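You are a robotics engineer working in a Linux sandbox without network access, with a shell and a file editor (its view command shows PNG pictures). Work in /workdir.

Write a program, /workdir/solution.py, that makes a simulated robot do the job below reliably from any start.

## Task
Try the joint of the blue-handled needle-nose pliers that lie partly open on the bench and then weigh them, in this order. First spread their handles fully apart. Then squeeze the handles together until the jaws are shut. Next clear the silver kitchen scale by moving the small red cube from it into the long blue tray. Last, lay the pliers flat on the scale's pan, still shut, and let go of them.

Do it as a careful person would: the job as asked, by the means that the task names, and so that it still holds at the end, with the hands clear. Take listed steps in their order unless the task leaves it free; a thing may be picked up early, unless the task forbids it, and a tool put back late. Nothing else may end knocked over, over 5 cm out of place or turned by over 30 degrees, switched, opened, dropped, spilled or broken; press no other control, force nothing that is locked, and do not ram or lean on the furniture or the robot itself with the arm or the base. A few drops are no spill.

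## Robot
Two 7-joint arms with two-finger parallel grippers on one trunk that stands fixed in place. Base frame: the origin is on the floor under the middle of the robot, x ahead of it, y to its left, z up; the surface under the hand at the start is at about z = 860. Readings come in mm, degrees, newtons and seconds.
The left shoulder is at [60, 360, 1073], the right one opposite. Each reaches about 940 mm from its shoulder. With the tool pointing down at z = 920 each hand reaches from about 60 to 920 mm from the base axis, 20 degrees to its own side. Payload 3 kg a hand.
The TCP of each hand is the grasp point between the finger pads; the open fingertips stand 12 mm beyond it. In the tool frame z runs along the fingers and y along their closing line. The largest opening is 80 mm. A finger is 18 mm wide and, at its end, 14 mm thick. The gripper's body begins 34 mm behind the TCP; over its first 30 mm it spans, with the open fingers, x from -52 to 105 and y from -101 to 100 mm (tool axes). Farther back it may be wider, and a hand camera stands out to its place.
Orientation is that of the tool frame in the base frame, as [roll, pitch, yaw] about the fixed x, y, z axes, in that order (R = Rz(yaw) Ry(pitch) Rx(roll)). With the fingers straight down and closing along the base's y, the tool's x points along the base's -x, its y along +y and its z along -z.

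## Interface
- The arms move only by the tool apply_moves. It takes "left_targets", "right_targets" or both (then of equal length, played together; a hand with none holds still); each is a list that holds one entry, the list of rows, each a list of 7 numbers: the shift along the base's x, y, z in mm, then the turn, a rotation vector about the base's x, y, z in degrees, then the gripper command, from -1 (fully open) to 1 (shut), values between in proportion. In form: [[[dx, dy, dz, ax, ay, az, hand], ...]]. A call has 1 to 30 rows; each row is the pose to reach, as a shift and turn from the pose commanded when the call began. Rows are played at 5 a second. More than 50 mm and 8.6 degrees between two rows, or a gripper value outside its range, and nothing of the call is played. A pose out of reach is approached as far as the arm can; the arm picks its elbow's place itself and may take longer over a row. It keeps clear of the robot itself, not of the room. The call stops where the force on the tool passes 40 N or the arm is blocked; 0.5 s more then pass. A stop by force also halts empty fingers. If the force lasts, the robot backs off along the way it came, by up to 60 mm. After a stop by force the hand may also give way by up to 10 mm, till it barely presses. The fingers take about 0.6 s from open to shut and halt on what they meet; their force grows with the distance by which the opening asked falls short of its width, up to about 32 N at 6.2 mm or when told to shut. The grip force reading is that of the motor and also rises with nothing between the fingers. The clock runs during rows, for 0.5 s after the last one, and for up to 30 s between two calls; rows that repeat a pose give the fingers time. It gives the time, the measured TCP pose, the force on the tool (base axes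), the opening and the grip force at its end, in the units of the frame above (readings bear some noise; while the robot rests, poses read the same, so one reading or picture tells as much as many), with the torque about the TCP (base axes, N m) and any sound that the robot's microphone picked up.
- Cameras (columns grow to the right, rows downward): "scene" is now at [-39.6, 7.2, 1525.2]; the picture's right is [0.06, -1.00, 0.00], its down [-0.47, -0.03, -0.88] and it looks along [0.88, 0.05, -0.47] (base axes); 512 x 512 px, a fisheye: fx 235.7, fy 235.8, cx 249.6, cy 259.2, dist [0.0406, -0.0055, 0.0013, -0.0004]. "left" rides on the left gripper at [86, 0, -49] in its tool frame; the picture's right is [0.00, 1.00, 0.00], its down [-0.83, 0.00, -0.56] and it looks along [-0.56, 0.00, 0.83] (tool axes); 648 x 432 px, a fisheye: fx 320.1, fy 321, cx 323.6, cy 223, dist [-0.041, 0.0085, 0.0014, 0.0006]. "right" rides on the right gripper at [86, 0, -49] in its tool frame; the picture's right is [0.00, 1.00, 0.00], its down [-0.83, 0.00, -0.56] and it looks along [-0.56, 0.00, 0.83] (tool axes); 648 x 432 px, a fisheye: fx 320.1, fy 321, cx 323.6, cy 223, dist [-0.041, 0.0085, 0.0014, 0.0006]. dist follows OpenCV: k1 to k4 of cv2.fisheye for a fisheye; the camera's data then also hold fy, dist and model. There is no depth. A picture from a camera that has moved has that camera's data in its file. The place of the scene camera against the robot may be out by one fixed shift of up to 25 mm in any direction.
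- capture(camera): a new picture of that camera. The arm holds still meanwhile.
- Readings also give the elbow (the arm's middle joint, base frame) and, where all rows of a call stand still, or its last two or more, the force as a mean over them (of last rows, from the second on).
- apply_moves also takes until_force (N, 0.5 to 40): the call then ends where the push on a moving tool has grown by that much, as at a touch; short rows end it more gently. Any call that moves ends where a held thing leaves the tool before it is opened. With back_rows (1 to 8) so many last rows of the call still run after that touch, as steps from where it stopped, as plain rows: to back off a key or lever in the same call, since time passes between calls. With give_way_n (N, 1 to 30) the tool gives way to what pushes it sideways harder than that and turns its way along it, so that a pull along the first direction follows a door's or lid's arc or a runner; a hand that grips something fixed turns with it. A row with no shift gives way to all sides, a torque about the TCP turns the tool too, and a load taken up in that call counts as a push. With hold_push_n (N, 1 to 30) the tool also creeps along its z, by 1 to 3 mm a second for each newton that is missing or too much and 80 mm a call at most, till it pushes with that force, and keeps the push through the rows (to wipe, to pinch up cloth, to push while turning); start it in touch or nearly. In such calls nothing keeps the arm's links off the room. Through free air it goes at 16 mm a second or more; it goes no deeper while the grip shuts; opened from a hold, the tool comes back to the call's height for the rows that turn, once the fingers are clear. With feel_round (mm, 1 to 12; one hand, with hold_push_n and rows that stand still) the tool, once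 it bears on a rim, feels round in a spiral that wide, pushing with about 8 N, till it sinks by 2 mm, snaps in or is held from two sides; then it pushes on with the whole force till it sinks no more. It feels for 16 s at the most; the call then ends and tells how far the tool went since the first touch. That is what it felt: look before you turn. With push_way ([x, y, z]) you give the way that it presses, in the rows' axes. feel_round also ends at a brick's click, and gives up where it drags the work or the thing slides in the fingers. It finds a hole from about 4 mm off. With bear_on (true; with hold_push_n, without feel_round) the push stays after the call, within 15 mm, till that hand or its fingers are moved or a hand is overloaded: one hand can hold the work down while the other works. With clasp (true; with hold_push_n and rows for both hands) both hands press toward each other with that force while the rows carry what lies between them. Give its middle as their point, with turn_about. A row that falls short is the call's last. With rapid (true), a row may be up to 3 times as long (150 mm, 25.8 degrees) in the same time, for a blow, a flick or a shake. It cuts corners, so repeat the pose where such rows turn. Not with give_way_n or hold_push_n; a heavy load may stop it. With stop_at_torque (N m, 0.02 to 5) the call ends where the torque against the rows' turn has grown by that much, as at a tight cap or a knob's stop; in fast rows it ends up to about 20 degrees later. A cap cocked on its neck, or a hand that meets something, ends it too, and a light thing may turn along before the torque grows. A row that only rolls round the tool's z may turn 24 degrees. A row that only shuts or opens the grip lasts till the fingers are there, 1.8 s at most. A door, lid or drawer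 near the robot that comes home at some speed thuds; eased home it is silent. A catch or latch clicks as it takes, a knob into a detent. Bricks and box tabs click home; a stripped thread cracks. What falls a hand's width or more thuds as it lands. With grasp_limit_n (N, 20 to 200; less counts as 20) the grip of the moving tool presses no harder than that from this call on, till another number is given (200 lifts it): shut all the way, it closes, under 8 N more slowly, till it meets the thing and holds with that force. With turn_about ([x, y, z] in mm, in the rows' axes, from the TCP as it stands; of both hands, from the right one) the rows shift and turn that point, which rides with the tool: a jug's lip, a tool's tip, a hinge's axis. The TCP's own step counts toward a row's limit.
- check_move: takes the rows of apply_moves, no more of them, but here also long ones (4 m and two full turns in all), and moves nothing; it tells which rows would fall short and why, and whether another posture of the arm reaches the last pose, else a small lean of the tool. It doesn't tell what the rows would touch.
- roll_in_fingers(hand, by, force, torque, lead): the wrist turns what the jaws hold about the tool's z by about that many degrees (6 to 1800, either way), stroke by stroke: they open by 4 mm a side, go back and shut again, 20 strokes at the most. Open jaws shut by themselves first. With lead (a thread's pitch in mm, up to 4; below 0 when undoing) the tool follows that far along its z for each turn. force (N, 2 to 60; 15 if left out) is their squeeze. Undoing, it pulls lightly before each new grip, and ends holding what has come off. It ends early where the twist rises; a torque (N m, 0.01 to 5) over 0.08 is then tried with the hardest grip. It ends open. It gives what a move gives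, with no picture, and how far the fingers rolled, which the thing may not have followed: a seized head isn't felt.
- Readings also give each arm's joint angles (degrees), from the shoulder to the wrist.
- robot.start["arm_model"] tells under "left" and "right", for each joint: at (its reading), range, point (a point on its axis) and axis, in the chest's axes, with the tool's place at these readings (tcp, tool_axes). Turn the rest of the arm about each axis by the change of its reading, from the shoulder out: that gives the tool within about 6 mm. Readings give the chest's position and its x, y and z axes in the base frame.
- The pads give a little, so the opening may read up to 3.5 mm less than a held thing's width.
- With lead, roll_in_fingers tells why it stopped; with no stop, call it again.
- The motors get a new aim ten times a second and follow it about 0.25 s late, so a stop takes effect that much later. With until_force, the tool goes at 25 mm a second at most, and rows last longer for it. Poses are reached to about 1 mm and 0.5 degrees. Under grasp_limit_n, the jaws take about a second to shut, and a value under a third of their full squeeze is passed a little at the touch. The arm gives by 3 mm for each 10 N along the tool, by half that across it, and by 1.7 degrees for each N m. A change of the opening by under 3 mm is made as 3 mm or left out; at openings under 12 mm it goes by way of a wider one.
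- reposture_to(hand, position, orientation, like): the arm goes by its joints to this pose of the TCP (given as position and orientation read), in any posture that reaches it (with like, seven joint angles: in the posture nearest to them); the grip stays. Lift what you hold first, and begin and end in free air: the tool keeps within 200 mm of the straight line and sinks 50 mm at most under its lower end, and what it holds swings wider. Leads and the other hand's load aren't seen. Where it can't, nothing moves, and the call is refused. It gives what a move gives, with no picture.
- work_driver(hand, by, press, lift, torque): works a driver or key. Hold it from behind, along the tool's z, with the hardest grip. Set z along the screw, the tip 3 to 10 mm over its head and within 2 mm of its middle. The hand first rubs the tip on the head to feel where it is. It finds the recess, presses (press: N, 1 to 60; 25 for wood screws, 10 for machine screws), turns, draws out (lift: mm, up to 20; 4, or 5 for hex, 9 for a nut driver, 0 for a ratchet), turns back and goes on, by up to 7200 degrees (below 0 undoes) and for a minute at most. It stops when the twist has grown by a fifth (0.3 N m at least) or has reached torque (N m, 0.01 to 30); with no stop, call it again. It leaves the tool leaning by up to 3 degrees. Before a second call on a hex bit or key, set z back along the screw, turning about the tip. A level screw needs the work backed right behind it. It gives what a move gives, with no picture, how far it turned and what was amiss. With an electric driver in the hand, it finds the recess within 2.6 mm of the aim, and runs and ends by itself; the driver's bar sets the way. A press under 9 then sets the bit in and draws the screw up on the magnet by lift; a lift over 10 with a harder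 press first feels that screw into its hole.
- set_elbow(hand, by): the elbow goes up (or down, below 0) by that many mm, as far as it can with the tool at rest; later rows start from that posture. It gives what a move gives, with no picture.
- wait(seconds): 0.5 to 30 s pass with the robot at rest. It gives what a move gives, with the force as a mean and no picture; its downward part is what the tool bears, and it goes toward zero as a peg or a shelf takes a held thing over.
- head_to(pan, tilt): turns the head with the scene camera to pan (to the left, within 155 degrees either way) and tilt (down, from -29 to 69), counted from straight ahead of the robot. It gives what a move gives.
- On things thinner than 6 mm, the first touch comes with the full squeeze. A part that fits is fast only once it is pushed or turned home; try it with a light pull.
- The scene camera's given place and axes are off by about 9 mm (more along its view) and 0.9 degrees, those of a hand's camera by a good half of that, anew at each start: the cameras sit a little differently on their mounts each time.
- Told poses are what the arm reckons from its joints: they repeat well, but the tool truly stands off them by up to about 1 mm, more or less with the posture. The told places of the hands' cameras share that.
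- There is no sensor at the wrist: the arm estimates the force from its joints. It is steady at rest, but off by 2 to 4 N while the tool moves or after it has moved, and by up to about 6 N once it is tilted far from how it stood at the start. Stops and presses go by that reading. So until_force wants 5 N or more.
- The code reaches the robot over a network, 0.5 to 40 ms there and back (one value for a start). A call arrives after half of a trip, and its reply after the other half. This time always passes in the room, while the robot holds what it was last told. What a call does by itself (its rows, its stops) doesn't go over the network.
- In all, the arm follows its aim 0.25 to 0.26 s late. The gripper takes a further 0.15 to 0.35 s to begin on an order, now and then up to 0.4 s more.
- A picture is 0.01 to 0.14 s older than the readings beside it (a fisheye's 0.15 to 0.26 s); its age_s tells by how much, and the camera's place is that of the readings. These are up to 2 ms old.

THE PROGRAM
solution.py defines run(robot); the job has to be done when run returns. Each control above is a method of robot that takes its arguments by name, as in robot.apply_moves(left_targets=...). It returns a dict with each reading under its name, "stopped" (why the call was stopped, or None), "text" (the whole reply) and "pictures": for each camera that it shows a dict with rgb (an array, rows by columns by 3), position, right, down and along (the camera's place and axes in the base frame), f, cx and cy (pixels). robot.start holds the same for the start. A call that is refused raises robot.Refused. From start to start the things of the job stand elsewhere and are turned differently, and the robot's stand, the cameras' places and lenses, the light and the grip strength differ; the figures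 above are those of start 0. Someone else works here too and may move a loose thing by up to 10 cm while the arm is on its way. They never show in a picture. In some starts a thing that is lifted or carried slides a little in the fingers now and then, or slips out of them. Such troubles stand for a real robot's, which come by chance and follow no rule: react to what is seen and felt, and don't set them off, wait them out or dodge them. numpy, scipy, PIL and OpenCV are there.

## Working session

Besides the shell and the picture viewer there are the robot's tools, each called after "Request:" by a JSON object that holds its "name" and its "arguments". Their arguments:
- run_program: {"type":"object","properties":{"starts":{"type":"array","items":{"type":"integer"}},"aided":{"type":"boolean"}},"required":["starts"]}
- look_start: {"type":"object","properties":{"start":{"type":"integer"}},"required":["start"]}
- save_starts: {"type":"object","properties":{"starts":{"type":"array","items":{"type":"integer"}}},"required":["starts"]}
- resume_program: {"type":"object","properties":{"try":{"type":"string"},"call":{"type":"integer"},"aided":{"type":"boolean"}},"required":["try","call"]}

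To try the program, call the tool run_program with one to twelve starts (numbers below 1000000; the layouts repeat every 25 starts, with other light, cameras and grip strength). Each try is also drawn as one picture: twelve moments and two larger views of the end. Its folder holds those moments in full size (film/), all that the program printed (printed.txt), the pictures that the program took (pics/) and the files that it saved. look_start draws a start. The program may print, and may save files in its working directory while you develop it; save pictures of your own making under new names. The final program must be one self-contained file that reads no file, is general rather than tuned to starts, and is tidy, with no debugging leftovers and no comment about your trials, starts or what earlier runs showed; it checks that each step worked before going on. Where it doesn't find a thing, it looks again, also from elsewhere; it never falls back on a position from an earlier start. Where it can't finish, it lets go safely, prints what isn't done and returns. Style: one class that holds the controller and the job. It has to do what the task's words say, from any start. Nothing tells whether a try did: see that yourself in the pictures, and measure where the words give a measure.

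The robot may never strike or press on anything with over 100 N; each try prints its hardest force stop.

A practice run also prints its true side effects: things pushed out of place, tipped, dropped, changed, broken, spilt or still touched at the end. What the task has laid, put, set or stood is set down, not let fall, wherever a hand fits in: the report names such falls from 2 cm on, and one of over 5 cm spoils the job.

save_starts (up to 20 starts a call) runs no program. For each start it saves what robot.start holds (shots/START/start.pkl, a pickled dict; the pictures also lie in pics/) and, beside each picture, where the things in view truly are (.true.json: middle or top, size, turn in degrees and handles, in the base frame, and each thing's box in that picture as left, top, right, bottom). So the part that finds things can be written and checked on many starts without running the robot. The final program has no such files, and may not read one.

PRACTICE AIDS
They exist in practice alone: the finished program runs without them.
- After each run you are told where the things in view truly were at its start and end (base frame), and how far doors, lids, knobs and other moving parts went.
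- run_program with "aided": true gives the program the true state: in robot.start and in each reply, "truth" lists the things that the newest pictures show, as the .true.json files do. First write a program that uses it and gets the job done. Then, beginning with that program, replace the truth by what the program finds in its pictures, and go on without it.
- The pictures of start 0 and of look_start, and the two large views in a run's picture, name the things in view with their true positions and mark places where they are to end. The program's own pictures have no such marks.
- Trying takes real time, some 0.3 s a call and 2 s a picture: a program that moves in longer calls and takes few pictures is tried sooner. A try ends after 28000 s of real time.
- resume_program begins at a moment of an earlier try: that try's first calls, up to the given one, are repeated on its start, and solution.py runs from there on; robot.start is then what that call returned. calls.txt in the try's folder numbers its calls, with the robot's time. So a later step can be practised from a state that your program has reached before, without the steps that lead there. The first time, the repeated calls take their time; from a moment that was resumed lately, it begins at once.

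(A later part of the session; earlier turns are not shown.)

Request:
{"name": "run_program", "arguments": {"starts": [1,2,3,4,5,6], "aided": true}}

```text
start 1: the program ran to its end; ended at 113 s after 78 calls; force stops 0; side effects: none; picture: runs/006_start1/film.png
truly, at the start (base frame, mm): pliers handle middle [754.0, -19.0, 865.0], turned to 11.6 degrees (shut 0.0, open 30.0); test cube middle [838.0, 132.0, 893.0], turned -80.0 degrees; parts tray top [795.0, -221.0, 863.0], turned -178.0 degrees; needle-nose pliers middle [773.0, -47.0, 865.0], turned -156.0 degrees; kitchen scale pan top [800.0, 162.0, 878.0], turned 180.0 degrees; kitchen scale tare button middle [745.0, 266.0, 879.0], slid to -0.0 (shut 0.0, open 2.0); parts tray middle [795.0, -221.0, 872.0], turned -178.0 degrees; kitchen scale middle [800.0, 180.0, 869.0], turned 180.0 degrees
truly, at the end (base frame, mm): pliers handle middle [786.0, 168.0, 883.0], turned to 0.0 degrees (shut 0.0, open 30.0); test cube middle [701.0, -226.0, 879.0], turned -110.0 degrees; parts tray top [795.0, -221.0, 863.0], turned -178.0 degrees; needle-nose pliers middle [811.0, 159.0, 883.0], turned -134.0 degrees; kitchen scale pan top [800.0, 162.0, 878.0], turned 180.0 degrees; kitchen scale middle [800.0, 180.0, 869.0], turned 180.0 degrees; meter dial middle [564.0, -805.0, 1038.0], turned to 0.0 degrees (shut -60.0, open 60.0); kitchen scale tare button middle [745.0, 266.0, 879.0], slid to -0.0 (shut 0.0, open 2.0); parts tray middle [795.0, -221.0, 872.0], turned -178.0 degrees; multimeter middle [564.0, -826.0, 1022.0], turned 178.0 degrees
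truly, parts that move: pliers handle turns from 0 (shut) to 30 (open) degrees: 11.6 at the start, -0 to 30 on the way, 0 at the end; kitchen scale tare button slides from 0 (shut) to 2 (open) mm: -0 at the start, -0 to -0 on the way, -0 at the end; meter dial turns from -60 (shut) to 60 (open) degrees: 0 at the start, 0 to 0 on the way, 0 at the end; dryer dial turns from -50 (shut) to 50 (open) degrees: -50 at the start, -50 to -50 on the way, -50 at the end; top tool cabinet drawer slides from 0 (shut) to 375 (open) mm: 0 at the start, 0 to 0 on the way, 0 at the end; second tool cabinet drawer slides from 0 (shut) to 375 (open) mm: 0 at the start, 0 to 0 on the way, 0 at the end; dryer start button slides from 0 (shut) to 3 (open) mm: -0 at the start, -0 to -0 on the way, -0 at the end
  ! 13 stopped in row 18 (left hand): the force on the tool changed by as muc 
  ! 14 stopped in row 2 (left hand): the force on the tool changed by as much 
  spread_handles True t 30.6 call 21 [ 794.  -26.  860. -161.   30.]
Done: spread the handles fully apart
  squeeze_handles True t 59.2 call 44 [ 798.  -25.  860. -160.   -0.]
Done: squeeze the handles shut
  ! 56 stopped in row 10 (left hand): the force on the tool changed by as muc 
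  clear_scale True t 87.1 call 60 [ 798.  -25.  860. -160.   -0.]
Done: move the cube into the tray
  ! 71 stopped in row 5 (left hand): the force on the tool changed by as much 
  ! 72 stopped in row 3 (left hand): the force on the tool changed by as much 
  weigh_pliers True t 110.5 call 76 [ 826.  190.  878. -134.    0.]
Done: lay the shut pliers on the pan
  check_result True t 113.2 call 78 [ 826.  190.  878. -134.    0.]
Done: leave the cube in the tray and the pliers on the pan

start 2: the program ran to its end; ended at 162 s after 108 calls; force stops 0; side effects: none; picture: runs/006_start2/film.png
truly, at the start (base frame, mm): pliers handle middle [805.0, 17.0, 865.0], turned to 11.6 degrees (shut 0.0, open 30.0); test cube middle [866.0, 202.0, 893.0], turned 107.0 degrees; parts tray top [820.0, -115.0, 863.0], turned -180.0 degrees; needle-nose pliers middle [804.0, 50.0, 865.0], turned -9.0 degrees; kitchen scale pan top [800.0, 212.0, 878.0], turned -180.0 degrees; kitchen scale tare button middle [745.0, 316.0, 879.0], slid to -0.0 (shut 0.0, open 2.0); parts tray middle [820.0, -115.0, 872.0], turned -180.0 degrees; kitchen scale middle [800.0, 230.0, 869.0], turned -180.0 degrees; failed print middle [931.0, -280.0, 871.0], turned -180.0 degrees; dryer dial middle [991.0, -200.0, 887.0], turned to -50.0 degrees (shut -50.0, open 50.0); fresh desiccant sachet middle [930.0, -390.0, 868.0]; failed print middle [950.0, 0.0, 871.0], turned 180.0 degrees; dryer start button middle [1019.0, -370.0, 912.0], slid to -0.0 (shut 0.0, open 3.0); hex driver middle [928.0, 430.0, 866.0], turned 180.0 degrees
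truly, at the end (base frame, mm): pliers handle middle [816.0, 209.0, 883.0], turned to 0.0 degrees (shut 0.0, open 30.0); test cube middle [755.0, -115.0, 879.0], turned 77.0 degrees; parts tray top [820.0, -115.0, 863.0], turned -180.0 degrees; needle-nose pliers middle [791.0, 219.0, 883.0], turned 45.0 degrees; kitchen scale pan top [801.0, 211.0, 878.0], turned 180.0 degrees; meter dial middle [564.0, -755.0, 1038.0], turned to 0.0 degrees (shut -60.0, open 60.0); parts tray middle [820.0, -115.0, 872.0], turned -180.0 degrees; multimeter middle [565.0, -776.0, 1022.0], turned 178.0 degrees; plain carton middle [579.0, -767.0, 971.0], turned -140.0 degrees; stickered carton middle [548.0, -747.0, 929.0], turned -173.0 degrees; kitchen scale middle [801.0, 229.0, 869.0], turned 180.0 degrees
truly, parts that move: pliers handle turns from 0 (shut) to 30 (open) degrees: 11.6 at the start, -0 to 30 on the way, 0 at the end; kitchen scale tare button slides from 0 (shut) to 2 (open) mm: -0 at the start, -0 to -0 on the way, -0 at the end; dryer dial turns from -50 (shut) to 50 (open) degrees: -50 at the start, -50 to -50 on the way, -50 at the end; dryer start button slides from 0 (shut) to 3 (open) mm: -0 at the start, -0 to -0 on the way, -0 at the end; meter dial turns from -60 (shut) to 60 (open) degrees: 0 at the start, 0 to 0 on the way, 0 at the end; top tool cabinet drawer slides from 0 (shut) to 375 (open) mm: 0 at the start, 0 to 0 on the way, 0 at the end; second tool cabinet drawer slides from 0 (shut) to 375 (open) mm: 0 at the start, 0 to 0 on the way, 0 at the end
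  move_pliers_aside None t 37.6 call 23 [717.   36.  860.   32.8  12.5]
  spread_handles False t 37.6 call 23 [717.   36.  860.   32.8  12.5]
  ! 30 stopped in row 7 (left hand): the held thing left the tool; the comman 
  ! 32 stopped in row 6 (left hand): the held thing left the tool; the comman 
  move_pliers_aside None t 59.0 call 37 [718.    9.  860.   26.8  14.5]
  ! 43 stopped in row 19 (left hand): the force on the tool changed by as muc 
  ! 44 stopped in row 2 (left hand): the force on the tool changed by as much 
  spread_handles True t 77.1 call 51 [722.  11. 860.  27.  30.]
Done: spread the handles fully apart
  ! 69 stopped in row 8 (left hand): the held thing left the tool; the comman 
  squeeze_handles True t 108.6 call 74 [718.   9. 860.  26.  -0.]
Done: squeeze the handles shut
  ! 86 stopped in row 10 (left hand): the force on the tool changed by as muc 
  ! 87 stopped in row 3 (left hand): the force on the tool changed by as much 
  clear_scale True t 136.4 call 91 [718.   9. 860.  26.  -0.]
Done: move the cube into the tray
  ! 98 stopped in row 9 (left hand): the held thing left the tool; the comman 
  weigh_pliers True t 158.7 call 106 [775. 188. 878.  45.   0.]
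Done: lay the shut pliers on the pan
  check_result True t 161.6 call 108 [775. 188. 878.  45.   0.]
Done: leave the cube in the tray and the pliers on the pan

start 3: the program ran to its end; ended at 159 s after 106 calls; force stops 0; side effects: none; picture: runs/006_start3/film.png
truly, at the start (base frame, mm): pliers handle middle [719.0, -82.0, 865.0], turned to 11.6 degrees (shut 0.0, open 30.0); test cube middle [755.0, 71.0, 893.0], turned 136.0 degrees; parts tray top [720.0, -215.0, 863.0], turned -180.0 degrees; needle-nose pliers middle [705.0, -52.0, 865.0], turned 13.0 degrees; kitchen scale pan top [700.0, 112.0, 878.0], turned 180.0 degrees; kitchen scale tare button middle [645.0, 216.0, 879.0], slid to -0.0 (shut 0.0, open 2.0); parts tray middle [720.0, -215.0, 872.0], turned -180.0 degrees; kitchen scale middle [700.0, 130.0, 869.0], turned 180.0 degrees; failed print middle [831.0, -380.0, 871.0], turned -180.0 degrees; hex driver middle [828.0, 330.0, 866.0], turned 180.0 degrees
truly, at the end (base frame, mm): pliers handle middle [716.0, 107.0, 883.0], turned to 0.0 degrees (shut 0.0, open 30.0); test cube middle [690.0, -215.0, 879.0], turned 137.0 degrees; parts tray top [720.0, -215.0, 863.0], turned -180.0 degrees; needle-nose pliers middle [692.0, 118.0, 883.0], turned 44.0 degrees; kitchen scale pan top [700.0, 112.0, 878.0], turned 180.0 degrees; exhaust switch middle [637.0, -729.0, 1174.0], turned to -12.0 degrees (shut -12.0, open 12.0); kitchen scale middle [700.0, 130.0, 869.0], turned 180.0 degrees; kitchen scale tare button middle [645.0, 216.0, 879.0], slid to -0.0 (shut 0.0, open 2.0); failed print middle [850.0, -100.0, 871.0], turned 180.0 degrees; parts tray middle [720.0, -215.0, 872.0], turned -180.0 degrees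; meter dial middle [464.0, -855.0, 1038.0], turned to 0.0 degrees (shut -60.0, open 60.0)
truly, parts that move: pliers handle turns from 0 (shut) to 30 (open) degrees: 11.6 at the start, -0 to 30 on the way, 0 at the end; kitchen scale tare button slides from 0 (shut) to 2 (open) mm: -0 at the start, -0 to -0 on the way, -0 at the end; meter dial turns from -60 (shut) to 60 (open) degrees: 0 at the start, 0 to 0 on the way, 0 at the end; dryer dial turns from -50 (shut) to 50 (open) degrees: -50 at the start, -50 to -50 on the way, -50 at the end; top tool cabinet drawer slides from 0 (shut) to 375 (open) mm: 0 at the start, 0 to 0 on the way, 0 at the end; dryer start button slides from 0 (shut) to 3 (open) mm: -0 at the start, -0 to -0 on the way, -0 at the end; dryer lid turns from 0 (shut) to 100 (open) degrees: -0 at the start, -0 to -0 on the way, -0 at the end; second tool cabinet drawer slides from 0 (shut) to 375 (open) mm: 0 at the start, 0 to 0 on the way, 0 at the end
  ! 13 stopped in row 19 (left hand): the force on the tool changed by as muc 
  ! 14 stopped in row 3 (left hand): the force on the tool changed by as much 
  spread_handles True t 30.5 call 21 [680. -69. 860.   8.  30.]
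Done: spread the handles fully apart
  squeeze_handles True t 59.7 call 44 [676. -71. 860.   8.  -0.]
Done: squeeze the handles shut
  ! 55 stopped in row 10 (left hand): the force on the tool changed by as muc 
  clear_scale True t 86.2 call 59 [676. -71. 860.   8.  -0.]
Done: move the cube into the tray
  ! 68 stopped in row 8 (left hand): the held thing left the tool; the comman 
  weigh_pliers False t 106.5 call 73 [675. -56. 860.  14.   0.]
  weigh_pliers False t 131.4 call 89 [628.  -93.  860.   54.8   0.5]
  ! 100 stopped in row 5 (left hand): the force on the tool changed by as much 
  weigh_pliers True t 154.4 call 104 [675.  87. 878.  44.   0.]
Done: lay the shut pliers on the pan
  check_result True t 159.2 call 106 [675.  87. 878.  44.   0.]
Done: leave the cube in the tray and the pliers on the pan

start 4: the program ran to its end; ended at 271 s after 169 calls; force stops 0; side effects: scale was pushed out of place; picture: runs/006_start4/film.png
truly, at the start (base frame, mm): pliers handle middle [670.0, -52.0, 865.0], turned to 11.6 degrees (shut 0.0, open 30.0); test cube middle [688.0, 107.0, 893.0], turned 144.0 degrees; parts tray top [699.0, -239.0, 863.0], turned -15.0 degrees; needle-nose pliers middle [689.0, -80.0, 865.0], turned -156.0 degrees; kitchen scale pan top [750.0, 112.0, 878.0], turned 180.0 degrees; parts tray middle [699.0, -239.0, 872.0], turned -15.0 degrees; kitchen scale tare button middle [695.0, 216.0, 879.0], slid to -0.0 (shut 0.0, open 2.0); kitchen scale middle [750.0, 130.0, 869.0], turned 180.0 degrees; failed print middle [880.0, -381.0, 871.0], turned 180.0 degrees; dryer dial middle [941.0, -300.0, 887.0], turned to -50.0 degrees (shut -50.0, open 50.0); hex driver middle [879.0, 330.0, 866.0], turned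 180.0 degrees; fresh desiccant sachet middle [880.0, -490.0, 868.0]; failed print middle [900.0, -100.0, 871.0], turned 180.0 degrees; ball bearing middle [880.0, 430.0, 863.0], turned 180.0 degrees; dryer start button middle [969.0, -470.0, 912.0], slid to -0.0 (shut 0.0, open 3.0); ball bearing middle [880.0, 470.0, 863.0], turned 180.0 degrees
truly, at the end (base frame, mm): pliers handle middle [748.0, 430.0, 883.0], turned to 0.0 degrees (shut 0.0, open 30.0); test cube middle [672.0, -234.0, 879.0], turned 144.0 degrees; parts tray top [699.0, -239.0, 863.0], turned -15.0 degrees; needle-nose pliers middle [754.0, 404.0, 883.0], turned 170.0 degrees; kitchen scale pan top [753.0, 411.0, 878.0], turned -145.0 degrees; exhaust switch middle [687.0, -729.0, 1174.0], turned to -12.0 degrees (shut -12.0, open 12.0); hex driver middle [879.0, 330.0, 866.0], turned 180.0 degrees; kitchen scale middle [742.0, 426.0, 869.0], turned -145.0 degrees; kitchen scale tare button middle [648.0, 464.0, 879.0], slid to -0.0 (shut 0.0, open 2.0); meter dial middle [514.0, -855.0, 1038.0], turned to 0.0 degrees (shut -60.0, open 60.0)
truly, parts that move: pliers handle turns from 0 (shut) to 30 (open) degrees: 11.6 at the start, 0 to 30 on the way, 0 at the end; kitchen scale tare button slides from 0 (shut) to 2 (open) mm: -0 at the start, -0 to -0 on the way, -0 at the end; dryer dial turns from -50 (shut) to 50 (open) degrees: -50 at the start, -50 to -50 on the way, -50 at the end; dryer start button slides from 0 (shut) to 3 (open) mm: -0 at the start, -0 to -0 on the way, -0 at the end; top tool cabinet drawer slides from 0 (shut) to 375 (open) mm: 0 at the start, 0 to 0 on the way, 0 at the end; second tool cabinet drawer slides from 0 (shut) to 375 (open) mm: 0 at the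 start, 0 to 0 on the way, 0 at the end; exhaust switch turns from -12 (shut) to 12 (open) degrees: -12 at the start, -12 to -12 on the way, -12 at the end; meter dial turns from -60 (shut) to 60 (open) degrees: 0 at the start, 0 to 0 on the way, 0 at the end
  ! 13 stopped in row 18 (left hand): the force on the tool changed by as muc 
  ! 14 stopped in row 3 (left hand): the force on the tool changed by as much 
  spread_handles False t 42.5 call 29 [ 753.   -57.   860.  -126.8   13.7]
  ! 36 stopped in row 7 (left hand): the held thing left the tool; the comman 
  ! 39 stopped in row 4 (left hand): the force on the tool changed by as much 
  move_pliers_aside None t 63.1 call 43 [ 717.  -45.  860. -125.   14.]
  ! 49 stopped in row 19 (left hand): the force on the tool changed by as muc 
  ! 50 stopped in row 2 (left hand): the force on the tool changed by as much 
  spread_handles True t 81.3 call 57 [ 714.  -48.  860. -125.   30.]
Done: spread the handles fully apart
  squeeze_handles True t 116.5 call 80 [ 716.  -45.  860. -126.   -0.]
Done: squeeze the handles shut
  clear_scale True t 145.7 call 96 [ 716.  -45.  860. -126.   -0.]
Done: move the cube into the tray
  ! 105 stopped in row 14 (left hand): the held thing left the tool; the comma 
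  weigh_pliers False t 171.4 call 110 [ 749.   30.  860. -142.    0.]
  ! 122 stopped in row 9 (left hand): the force on the tool changed by as much 
  ! 123 stopped in row 3 (left hand): the force on the tool changed by as much 
  weigh_pliers False t 201.8 call 129 [ 751.   22.  860. -148.    0.]
  ! 141 stopped in row 9 (left hand): the force on the tool changed by as much 
  weigh_pliers False t 236.8 call 149 [ 752.   20.  860. -149.   -0.]
  ! 161 stopped in row 5 (left hand): the force on the tool changed by as much 
  weigh_pliers True t 265.2 call 165 [788. 409. 878. 170.   0.]
Done: lay the shut pliers on the pan
  check_result True t 271.0 call 169 [788. 409. 878. 170.   0.]
Done: leave the cube in the tray and the pliers on the pan

start 5: the program ran to its end; ended at 133 s after 95 calls; force stops 0; side effects: none; picture: runs/006_start5/film.png
truly, at the start (base frame, mm): pliers handle middle [636.0, 75.0, 865.0], turned to 11.6 degrees (shut 0.0, open 30.0); test cube middle [820.0, 184.0, 893.0], turned 48.0 degrees; parts tray top [735.0, -210.0, 863.0], turned 89.0 degrees; needle-nose pliers middle [607.0, 58.0, 865.0], turned 109.0 degrees; kitchen scale pan top [750.0, 212.0, 878.0], turned 180.0 degrees; parts tray middle [735.0, -210.0, 872.0], turned 89.0 degrees; kitchen scale tare button middle [695.0, 316.0, 879.0], slid to -0.0 (shut 0.0, open 2.0); failed print middle [880.0, -281.0, 871.0], turned 180.0 degrees; kitchen scale middle [750.0, 230.0, 869.0], turned 180.0 degrees; dryer dial middle [941.0, -200.0, 887.0], turned to -50.0 degrees (shut -50.0, open 50.0); failed print middle [900.0, 0.0, 871.0], turned 180.0 degrees; fresh desiccant sachet middle [880.0, -390.0, 868.0]
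truly, at the end (base frame, mm): pliers handle middle [665.0, 39.0, 865.0], turned to -0.0 degrees (shut 0.0, open 30.0); test cube middle [750.0, 26.0, 875.0], turned -12.0 degrees; parts tray top [735.0, -210.0, 863.0], turned 89.0 degrees; needle-nose pliers middle [665.0, 12.0, 865.0], turned 156.0 degrees; kitchen scale pan top [750.0, 212.0, 878.0], turned 180.0 degrees; meter dial middle [514.0, -755.0, 1038.0], turned to 0.0 degrees (shut -60.0, open 60.0); multimeter middle [514.0, -776.0, 1022.0], turned 178.0 degrees; plain carton middle [529.0, -767.0, 971.0], turned -140.0 degrees; stickered carton middle [498.0, -747.0, 929.0], turned -173.0 degrees; quick start booklet middle [447.0, -779.0, 906.0], turned -168.0 degrees
truly, parts that move: pliers handle turns from 0 (shut) to 30 (open) degrees: 11.6 at the start, -0 to 30 on the way, -0 at the end; kitchen scale tare button slides from 0 (shut) to 2 (open) mm: -0 at the start, -0 to -0 on the way, -0 at the end; dryer dial turns from -50 (shut) to 50 (open) degrees: -50 at the start, -50 to -50 on the way, -50 at the end; exhaust switch turns from -12 (shut) to 12 (open) degrees: -12 at the start, -12 to -12 on the way, -12 at the end; top tool cabinet drawer slides from 0 (shut) to 375 (open) mm: 0 at the start, 0 to 0 on the way, 0 at the end; meter dial turns from -60 (shut) to 60 (open) degrees: 0 at the start, 0 to 0 on the way, 0 at the end
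  ! 13 stopped in row 15 (left hand): the force on the tool changed by as muc 
  ! 14 stopped in row 3 (left hand): the force on the tool changed by as much 
  back_off False t 30.4 call 17 [668.   -4.  860.  141.2  11.6]
  move_pliers_aside None t 33.5 call 19 [668.   -4.  860.  141.2  11.6]
  spread_handles False t 33.5 call 19 [668.   -4.  860.  141.2  11.6]
  ! 26 stopped in row 7 (left hand): the held thing left the tool; the comman 
  move_pliers_aside None t 53.3 call 33 [699.    8.  860.  155.4  11.2]
  ! 39 stopped in row 19 (left hand): the force on the tool changed by as muc 
  ! 40 stopped in row 2 (left hand): the force on the tool changed by as much 
  spread_handles True t 70.6 call 47 [695.  10. 860. 156.  30.]
Done: spread the handles fully apart
  squeeze_handles True t 99.6 call 70 [699.   9. 860. 156.  -0.]
Done: squeeze the handles shut
  ! 79 stopped in row 19 (left hand): the held thing left the tool; the comma 
  clear_scale False t 123.5 call 84 [699.   9. 860. 156.  -0.]
  clear_scale False t 126.0 call 86 [699.   9. 860. 156.  -0.]
  clear_scale False t 127.1 call 88 [699.   9. 860. 156.  -0.]
  clear_scale False t 128.2 call 90 [699.   9. 860. 156.  -0.]
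  clear_scale False t 129.3 call 92 [699.   9. 860. 156.  -0.]
  clear_scale False t 130.4 call 94 [699.   9. 860. 156.  -0.]
Stopping (no attempt worked). Not done: move the cube into the tray; lay the shut pliers on the pan; leave the cube in the tray and the pliers on the pan

start 6: the program ran to its end; ended at 115 s after 77 calls; force stops 0; side effects: none; picture: runs/006_start6/film.png
truly, at the start (base frame, mm): pliers handle middle [659.0, -35.0, 865.0], turned to 11.6 degrees (shut 0.0, open 30.0); test cube middle [778.0, 238.0, 893.0], turned 166.0 degrees; parts tray top [770.0, -165.0, 863.0], turned 180.0 degrees; needle-nose pliers middle [663.0, -2.0, 865.0], turned -18.0 degrees; kitchen scale pan top [750.0, 162.0, 878.0], turned 180.0 degrees; kitchen scale tare button middle [695.0, 266.0, 879.0], slid to -0.0 (shut 0.0, open 2.0); kitchen scale middle [750.0, 180.0, 869.0], turned 180.0 degrees; parts tray middle [770.0, -165.0, 872.0], turned 180.0 degrees; hex driver middle [879.0, 380.0, 866.0], turned 180.0 degrees; failed print middle [880.0, -331.0, 871.0], turned 180.0 degrees; dryer dial middle [941.0, -250.0, 887.0], turned to -50.0 degrees (shut -50.0, open 50.0)
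truly, at the end (base frame, mm): pliers handle middle [745.0, 149.0, 883.0], turned to 0.0 degrees (shut 0.0, open 30.0); test cube middle [713.0, -164.0, 879.0], turned 166.0 degrees; parts tray top [770.0, -165.0, 863.0], turned 180.0 degrees; needle-nose pliers middle [755.0, 174.0, 883.0], turned -45.0 degrees; kitchen scale pan top [750.0, 162.0, 878.0], turned 180.0 degrees; kitchen scale middle [750.0, 180.0, 869.0], turned 180.0 degrees; parts tray middle [770.0, -165.0, 872.0], turned 180.0 degrees; meter dial middle [514.0, -805.0, 1038.0], turned to 0.0 degrees (shut -60.0, open 60.0); kitchen scale tare button middle [695.0, 266.0, 879.0], slid to -0.0 (shut 0.0, open 2.0); failed print middle [900.0, -50.0, 871.0], turned 180.0 degrees; multimeter middle [514.0, -826.0, 1022.0], turned 178.0 degrees; plain carton middle [529.0, -817.0, 971.0], turned -140.0 degrees
truly, parts that move: pliers handle turns from 0 (shut) to 30 (open) degrees: 11.6 at the start, -0 to 30 on the way, 0 at the end; kitchen scale tare button slides from 0 (shut) to 2 (open) mm: -0 at the start, -0 to -0 on the way, -0 at the end; dryer dial turns from -50 (shut) to 50 (open) degrees: -50 at the start, -50 to -50 on the way, -50 at the end; exhaust switch turns from -12 (shut) to 12 (open) degrees: -12 at the start, -12 to -12 on the way, -12 at the end; bay light switch turns from -12 (shut) to 12 (open) degrees: 12 at the start, 12 to 12 on the way, 12 at the end; meter dial turns from -60 (shut) to 60 (open) degrees: 0 at the start, 0 to 0 on the way, 0 at the end; top tool cabinet drawer slides from 0 (shut) to 375 (open) mm: 0 at the start, 0 to 0 on the way, 0 at the end; dryer start button slides from 0 (shut) to 3 (open) mm: -0 at the start, -0 to -0 on the way, -0 at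 the end
  ! 13 stopped in row 19 (left hand): the force on the tool changed by as muc 
  ! 14 stopped in row 3 (left hand): the force on the tool changed by as much 
  spread_handles True t 31.4 call 21 [633.  -5. 860. -23.  30.]
Done: spread the handles fully apart
  ! 39 stopped in row 8 (left hand): the held thing left the tool; the comman 
  squeeze_handles True t 59.7 call 44 [629.  -4. 860. -21.  -0.]
Done: squeeze the handles shut
  ! 56 stopped in row 10 (left hand): the force on the tool changed by as muc 
  clear_scale True t 88.7 call 60 [629.  -4. 860. -21.  -0.]
Done: move the cube into the tray
  ! 67 stopped in row 9 (left hand): the held thing left the tool; the comman 
  weigh_pliers True t 111.9 call 75 [724. 190. 878. -45.   0.]
Done: lay the shut pliers on the pan
  check_result True t 114.5 call 77 [724. 190. 878. -45.   0.]
Done: leave the cube in the tray and the pliers on the pan
```

```bash
cd /workdir; cat > dev/tr.sh <<'E'
#!/bin/bash
# usage: tr.sh rundir fromcall tocall [all]
awk -v a=$2 -v b=$3 '/^ +#[0-9]+/{n=substr($1,2)+0} n>=a && n<=b' $1/trace.txt | { if [ -z "$4" ]; then grep -v -- '-> None'; else cat; fi; } | sed 's/ \+/ /g; s/stopped in row \([0-9]*\) (\(left\|right\) hand): the held thing left the tool[^P]*/LEFT@\1 /; s/stopped in row \([0-9]*\) (\(left\|right\) hand): the force on the tool changed[^P]*/TOUCH@\1 /; s/search=False -> //; s/search=True/S/; s/locate //; s/\.\( \|\]\)/\1/g; s/, / /g' | cut -c1-210
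E
chmod +x dev/tr.sh; dev/tr.sh runs/006_start4 96 169
```

```text
 #98 t149.2 14r [692.7 -75.3 959.7] [-179.8 -0.2 54.9] F[-0.6 1.2 0.2] op80.0 gf0.1 P[ 716 -45 860 -126 -0] C[ 672 -234 864 144]
 tray True [ 700.7 -238.3 859.4 166.2] err [ 1.7 0.7 -0.6 1.2] 0.67/1.00
 pliers True [715.9 -44.2 860 234.9 0.7] err [-0.1 0.8 0 0.9 0.7] 1.00/0.98
 cube True [ 674.6 -236.6 862.4 -38.3] err [ 2.6 -2.6 -1.6 -2.3] 0.56/1.00
 plan weighing_plans 0.2s cost 1.0 grasp [676.8 -99.8 873.4 234.9 0 0 ] op 80 w 55.61838122008171 goal [775.8 140.3 877.4 225.2 0 ] rel [727.9 92 890.8 225.2 0 0 ]
> transfer ['pliers']
> take []
 #101 t150.5 3r [676.4 -99.9 933.5] [179.6 0.1 55.0] F[0.2 1.1 1.3] op80.0 gf0.0 P[ 716 -45 860 -126 -0] C[ 672 -234 864 144]
 #102 t154.5 17r [676.9 -99.8 873.5] [-179.8 -0.1 55.1] F[0.7 1.5 1.3] op80.0 gf0.1 P[ 716 -45 860 -126 -0] C[ 672 -234 864 144]
 #103 t157.0 9r [677.0 -99.8 873.6] [-179.8 -0.1 55.0] F[0.6 1.5 1.5] op55.8 gf23.5 P[ 716 -45 860 -125 -0] C[ 672 -234 864 144]
 #104 t158.1 3r [677.0 -99.8 873.6] [-179.8 -0.1 55.0] F[0.6 1.5 1.4] op55.8 gf24.1 P[ 716 -45 860 -125 -0] C[ 672 -234 864 144]
 #105 t161.4 21r [707.8 16.2 901.1] [179.8 0.2 49.1] F[0.2 -0.9 -0.1] op0.0 gf17.2 LEFT@14 P[ 749 30 860 -142 0] C[ 672 -234 864 144]
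 #106 t163.5 8r [707.4 16.0 971.2] [179.8 0.2 49.1] F[-0.8 0.5 -0.7] op0.0 gf16.9 P[ 749 30 860 -142 0] C[ 672 -234 864 144]
> survey []
 #107 t168.1 20r [639.9 0.4 1199.8] [180.0 0.1 179.9] F[-1.2 0.5 -1.4] op80.0 gf0.1 P[ 749 30 860 -142 0] C[ 672 -234 864 144]
 scale S -> True [756.7 161.9 859.4 98 ] err [-2.3 2.9 -0.6 0 ] 0.98/1.00
 tray S -> True [ 699.3 -233.8 859.4 165.7] err [ 0.3 5.2 -0.6 0.7] 0.95/1.00
 pliers S -> True [749.5 32 858.9 217.9 0.5] err [ 0.5 2 -1.1 -0.1 0.5] 1.00/1.00
 cube S -> True [ 673.6 -230.4 862.4 -34.8] err [ 1.6 3.6 -1.6 1.2] 1.00/1.00
> look_at ['pliers']
 #109 t171.4 9r [692.1 -1.8 958.9] [180.0 0.0 180.0] F[-2.1 1.2 0.0] op80.0 gf0.2 P[ 749 30 860 -142 0] C[ 672 -234 864 144]
 scale True [754.5 161.8 859.4 96.7] err [-4.5 2.8 -0.6 -1.3] 0.51/0.98
 tray True [ 699.3 -233.8 859.4 165.7] err [ 0.3 5.2 -0.6 0.7] 0.29/1.00
 pliers True [749.3 30.4 858.8 217.8 0.7] err [ 0.3 0.4 -1.2 -0.2 0.7] 1.00/1.00
< weigh_pliers False
> weigh_pliers []
 plan weighing_plans 0.2s cost 8.0 grasp [695.6 -11.3 873.4 397.8 0 0 ] op 80 w 55.61838122008171 goal [779.6 173 877.4 231.7 0 ] rel [737.4 119.6 892 411.7 0 0 ]
> look_at ['pliers']
 #112 t173.5 7r [693.6 -12.6 959.1] [179.9 0.0 -142.1] F[-1.1 2.6 -1.7] op80.0 gf0.1 P[ 749 30 860 -142 0] C[ 672 -234 864 144]
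 scale True [754.4 161.8 859.4 98 ] err [-4.6 2.8 -0.6 0 ] 0.42/0.99
 pliers True [749.2 30.3 859.6 218.1 0.5] err [ 0.2 0.3 -0.4 0.1 0.5] 1.00/1.00
 plan weighing_plans 0.2s cost 2.2 grasp [695.7 -11.7 873.4 398.1 0 0 ] op 80 w 55.61838122008171 goal [779.2 173.6 877.4 233 0 ] rel [738.3 119.2 891.2 413 0 0 ]
> transfer ['pliers']
> take []
 #115 t174.6 2r [696.2 -11.1 933.3] [179.9 0.0 -142.2] F[-2.0 1.5 -1.7] op80.0 gf0.2 P[ 749 30 860 -142 0] C[ 672 -234 864 144]
 #116 t178.4 16r [695.9 -11.7 873.6] [179.9 0.0 -141.7] F[-1.4 1.4 0.6] op80.0 gf0.1 P[ 749 30 860 -142 0] C[ 672 -234 864 144]
 #117 t181.1 9r [695.9 -11.8 873.7] [179.9 0.0 -141.7] F[-1.4 1.2 0.4] op56.2 gf24.1 P[ 749 30 860 -142 -0] C[ 672 -234 864 144]
 #118 t182.2 3r [695.9 -11.8 873.7] [179.9 0.0 -141.7] F[-1.5 1.4 0.5] op56.2 gf24.0 P[ 749 30 860 -142 -0] C[ 672 -234 864 144]
 #119 t186.0 16r [737.6 118.7 900.4] [-179.5 0.1 -127.3] F[-0.4 -1.2 -1.9] op55.8 gf22.7 P[ 782 162 869 -134 -0] C[ 672 -234 864 144]
 scale False [754.4 161.8 859.4 98 ] err [ -7.6 -116.2 0.4 -15 ] 0.32/0.00
 #121 t189.2 13r [695.8 -11.7 901.3] [179.7 -0.1 -141.4] F[-1.4 1.9 -2.4] op55.8 gf23.1 P[ 749 20 870 -148 -0] C[ 672 -234 864 144]
 #122 t191.4 9r [696.6 -11.3 876.3] [179.8 0.0 -141.8] F[-0.8 0.3 0.6] op55.8 gf23.3 TOUCH@9 P[ 752 21 861 -148 -0] C[ 672 -234 864 144]
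 #123 t192.6 3r [696.4 -11.4 875.8] [180.0 0.0 -141.8] F[-1.5 -0.6 0.8] op55.8 gf23.0 TOUCH@3 P[ 752 21 861 -148 -0] C[ 672 -234 864 144]
> release []
 #124 t194.5 6r [696.5 -11.5 875.9] [180.0 0.0 -141.8] F[-1.6 -0.7 1.1] op69.4 gf0.0 P[ 751 22 860 -148 0] C[ 672 -234 864 144]
 #125 t196.6 8r [696.9 -12.0 946.2] [180.0 0.0 -141.8] F[-1.2 1.1 -1.3] op69.4 gf0.0 P[ 751 22 860 -148 0] C[ 672 -234 864 144]
> survey []
 #126 t199.2 10r [639.6 0.6 1200.4] [-179.7 0.0 179.8] F[-1.3 0.0 1.2] op79.6 gf0.0 P[ 751 22 860 -148 0] C[ 672 -234 864 144]
 scale S -> True [758.4 283.1 859.4 111.5] err [-2.6 5.1 -0.6 -0.5] 0.86/1.00
 tray S -> True [ 699.8 -233.9 859.4 165.9] err [ 0.8 5.1 -0.6 0.9] 0.95/1.00
 pliers S -> True [752.2 24.5 859 212.8 0.4] err [ 1.2 2.5 -1 0.8 0.4] 1.00/1.00
 cube S -> True [ 674 -230.7 862.4 -35.1] err [ 2 3.3 -1.6 0.9] 1.00/1.00
> look_at ['pliers']
 #128 t201.8 9r [692.0 -5.5 958.0] [179.7 -0.1 179.9] F[-1.7 1.9 1.2] op79.6 gf0.0 P[ 751 22 860 -148 0] C[ 672 -234 864 144]
 scale True [758.8 283.3 859.4 111.9] err [-2.2 5.3 -0.6 -0.1] 0.27/1.00
 tray True [ 699.8 -233.9 859.4 165.9] err [ 0.8 5.1 -0.6 0.9] 0.31/1.00
 pliers True [752.3 22.3 858.7 212.5 0.6] err [ 1.3 0.3 -1.3 0.5 0.6] 1.00/1.00
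< weigh_pliers False
> weigh_pliers []
 plan weighing_plans 0.2s cost 5.4 grasp [695 -14.2 873.4 392.5 0 0 ] op 80 w 55.61838122008171 goal [780 300.6 877.4 246.9 0 ] rel [753.3 238.1 892.1 426.9 0 0 ]
> look_at ['pliers']
 #131 t203.7 6r [693.8 -15.2 959.2] [179.9 0.3 -147.6] F[-0.7 2.2 0.1] op79.6 gf0.0 P[ 751 22 860 -148 0] C[ 672 -234 864 144]
 pliers True [752 22.6 859.9 212.4 0.5] err [ 1 0.6 -0.1 0.4 0.5] 1.00/1.00
 plan weighing_plans 0.2s cost 3.5 grasp [694.6 -13.8 873.4 392.4 0 0 ] op 80 w 55.61838122008171 goal [780 300.6 877.4 246.9 0 ] rel [753.3 238.1 890.9 426.9 0 0 ]
> transfer ['pliers']
> take []
 #134 t204.8 2r [693.9 -13.7 933.4] [-179.8 -0.1 -147.7] F[-0.6 -0.1 -0.5] op79.6 gf0.1 P[ 751 22 860 -148 0] C[ 672 -234 864 144]
 #135 t208.7 17r [694.6 -13.6 873.3] [-179.8 -0.1 -147.7] F[-0.6 -0.9 -2.3] op79.6 gf0.1 P[ 751 22 860 -148 0] C[ 672 -234 864 144]
 #136 t211.2 8r [694.6 -13.6 873.4] [-179.8 -0.1 -147.2] F[-0.3 -1.0 -1.8] op56.2 gf23.6 P[ 751 22 860 -148 -0] C[ 672 -234 864 144]
 #137 t212.3 3r [694.6 -13.6 873.4] [-179.8 -0.1 -147.2] F[-0.4 -1.0 -1.7] op56.2 gf23.9 P[ 751 22 860 -148 -0] C[ 672 -234 864 144]
 #138 t218.1 26r [754.1 238.0 900.4] [179.8 0.0 -113.4] F[0.0 -0.5 -2.0] op56.2 gf23.8 P[ 781 296 869 -114 -0] C[ 672 -234 864 144]
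 scale False [758.8 283.3 859.4 111.9] err [ 16.8 -142.7 -0.6 -14.1] 0.35/0.00
 #140 t223.3 23r [694.2 -14.0 902.0] [179.9 0.0 -147.2] F[-2.1 0.0 -1.3] op56.2 gf23.7 P[ 749 20 870 -148 -0] C[ 672 -234 864 144]
 #141 t225.6 9r [694.3 -14.1 873.5] [179.9 0.0 -147.7] F[-1.9 0.2 -1.2] op56.2 gf23.6 TOUCH@9 P[ 752 20 860 -149 -0] C[ 672 -234 864 144]
> release []
 #142 t227.6 6r [694.3 -14.1 873.5] [179.9 0.0 -147.7] F[-2.2 0.4 -1.1] op69.0 gf0.0 P[ 752 20 860 -149 -0] C[ 672 -234 864 144]
 #143 t229.7 8r [693.8 -13.6 943.5] [179.9 0.0 -147.7] F[-0.2 -0.3 -1.8] op69.0 gf0.0 P[ 752 20 860 -149 -0] C[ 672 -234 864 144]
> survey []
 #144 t232.2 10r [640.6 -0.7 1200.2] [-179.8 0.2 -180.0] F[-1.6 0.6 0.8] op80.0 gf0.0 P[ 752 20 860 -149 -0] C[ 672 -234 864 144]
 scale S -> False [758.8 283.3 859.4 111.9] err [ 16.8 -142.7 -0.6 -13.1] 0.75/0.00
 tray S -> True [ 699.5 -233.9 859.4 165.8] err [ 0.5 5.1 -0.6 0.8] 0.95/1.00
 pliers S -> True [752.1 22.6 859 211.6 0.3] err [ 0.1 2.6 -1 0.6 0.3] 1.00/1.00
 cube S -> True [ 673.5 -230.5 862.4 -35.5] err [ 1.5 3.5 -1.6 0.5] 1.00/1.00
 #146 t234.2 6r [700.2 160.7 1179.8] [180.0 0.0 155.0] F[-0.3 0.8 -1.0] op80.0 gf0.1 P[ 752 20 860 -149 -0] C[ 672 -234 864 144]
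 scale S -> True [741.6 430.4 859.4 126.2] err [-0.4 4.4 -0.6 1.2] 0.47/1.00
> look_at ['pliers']
 #148 t236.8 9r [691.6 -0.8 958.8] [179.9 -0.1 155.0] F[-2.2 1.4 -0.9] op80.0 gf0.0 P[ 752 20 860 -149 -0] C[ 672 -234 864 144]
 tray True [ 699.5 -233.9 859.4 165.8] err [ 0.5 5.1 -0.6 0.8] 0.29/1.00
 pliers True [752.6 21 858.7 211.4 0.6] err [ 0.6 1 -1.3 0.4 0.6] 1.00/1.00
 cube True [ 673.2 -230 862.4 -37.1] err [ 1.2 4 -1.6 -1.1] 0.88/1.00
< weigh_pliers False
> weigh_pliers []
 plan weighing_plans 0.2s cost 7.4 grasp [694.6 -14.5 873.4 391.4 0 0 ] op 80 w 55.61838122008171 goal [788.8 410.2 877.4 171.2 0 ] rel [721.6 420.6 892.1 351.2 0 0 ]
> look_at ['pliers']
 #151 t239.5 10r [693.9 -15.0 958.4] [179.8 0.0 -148.6] F[-0.1 -0.7 0.0] op80.0 gf0.1 P[ 752 20 860 -149 -0] C[ 672 -234 864 144]
 pliers True [752.5 22.1 860 211.7 0.5] err [ 0.5 2.1 -0 0.7 0.5] 1.00/1.00
 plan weighing_plans 0.2s cost 4.1 grasp [694.6 -13.6 873.4 391.7 0 0 ] op 80 w 55.61838122008171 goal [788.8 410.2 877.4 171.2 0 ] rel [721.6 420.6 890.8 351.2 0 0 ]
> transfer ['pliers']
> take []
 #154 t240.6 2r [694.5 -13.6 933.8] [179.9 0.0 -148.7] F[-0.1 0.9 0.1] op80.0 gf0.1 P[ 752 20 860 -149 -0] C[ 672 -234 864 144]
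 #155 t244.6 17r [694.5 -13.9 874.1] [179.9 0.0 -148.2] F[-1.2 1.2 1.2] op80.0 gf0.1 P[ 752 20 860 -149 -0] C[ 672 -234 864 144]
 #156 t247.6 9r [694.0 -13.9 873.0] [179.9 0.0 -148.2] F[-1.4 0.9 0.5] op56.2 gf23.4 P[ 752 20 860 -149 -0] C[ 672 -234 864 144]
 #157 t248.7 3r [694.0 -13.9 873.0] [179.9 0.0 -148.2] F[-1.4 0.9 0.4] op56.2 gf23.6 P[ 752 20 860 -149 -0] C[ 672 -234 864 144]
 #158 t255.3 30r [714.3 303.7 901.3] [-179.5 -0.3 -177.4] F[-1.0 1.6 -1.5] op56.2 gf23.4 P[ 781 305 876 -178 -0] C[ 672 -234 864 144]
 #159 t258.0 11r [721.9 419.7 900.3] [179.7 0.2 171.0] F[-1.6 0.4 -2.5] op55.8 gf23.3 P[788 408 880 170 -0] C[ 672 -234 864 144]
 #161 t259.7 5r [721.6 420.8 891.5] [-179.8 0.1 171.0] F[-1.8 0.4 0.4] op56.2 gf23.4 TOUCH@5 P[788 409 878 170 -0] C[ 672 -234 864 144]
> release []
 #162 t261.6 6r [721.5 420.7 891.4] [-179.9 0.1 171.0] F[-1.9 0.5 0.0] op69.0 gf0.0 P[788 409 878 170 0] C[ 672 -234 864 144]
 #163 t263.8 8r [721.2 420.4 961.1] [-179.8 0.1 171.0] F[-0.7 0.1 0.3] op69.0 gf0.0 P[788 409 878 170 0] C[ 672 -234 864 144]
> look_at ['pliers']
 #164 t265.2 2r [720.4 421.8 977.8] [179.7 0.1 171.0] F[-1.8 0.6 0.5] op80.0 gf0.0 P[788 409 878 170 0] C[ 672 -234 864 144]
 scale True [740.5 426.3 859.4 125.9] err [-1.5 0.3 -0.6 0.9] 0.65/1.00
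 pliers True [789.9 408.8 877.3 170.4 0.7] err [ 1.9 -0.2 -0.7 0.4 0.7] 1.00/1.00
< weigh_pliers True
> check_result []
> survey []
 #166 t269.0 15r [639.8 -0.2 1199.7] [-179.9 0.0 -179.9] F[-0.7 0.1 -1.1] op80.0 gf0.1 P[788 409 878 170 0] C[ 672 -234 864 144]
 scale S -> False [740.5 426.3 859.4 125.9] err [-1.5 0.3 -0.6 0.9] 0.06/0.83
 tray S -> True [ 699.4 -234.2 859.4 165.7] err [ 0.4 4.8 -0.6 0.7] 0.95/1.00
 pliers S -> True [787.9 411.7 878.2 167.9 0.8] err [-0.1 2.7 0.2 -2.1 0.8] 1.00/1.00
 cube S -> True [ 673.6 -230.7 862.4 -35.1] err [ 1.6 3.3 -1.6 0.9] 1.00/1.00
 #168 t271.0 6r [700.3 160.4 1179.6] [-179.7 0.0 155.1] F[0.6 1.5 0.1] op80.0 gf0.0 P[788 409 878 170 0] C[ 672 -234 864 144]
 scale S -> True [740.9 430.2 859.4 126.6] err [-1.1 4.2 -0.6 1.6] 0.38/1.00
< check_result True
```

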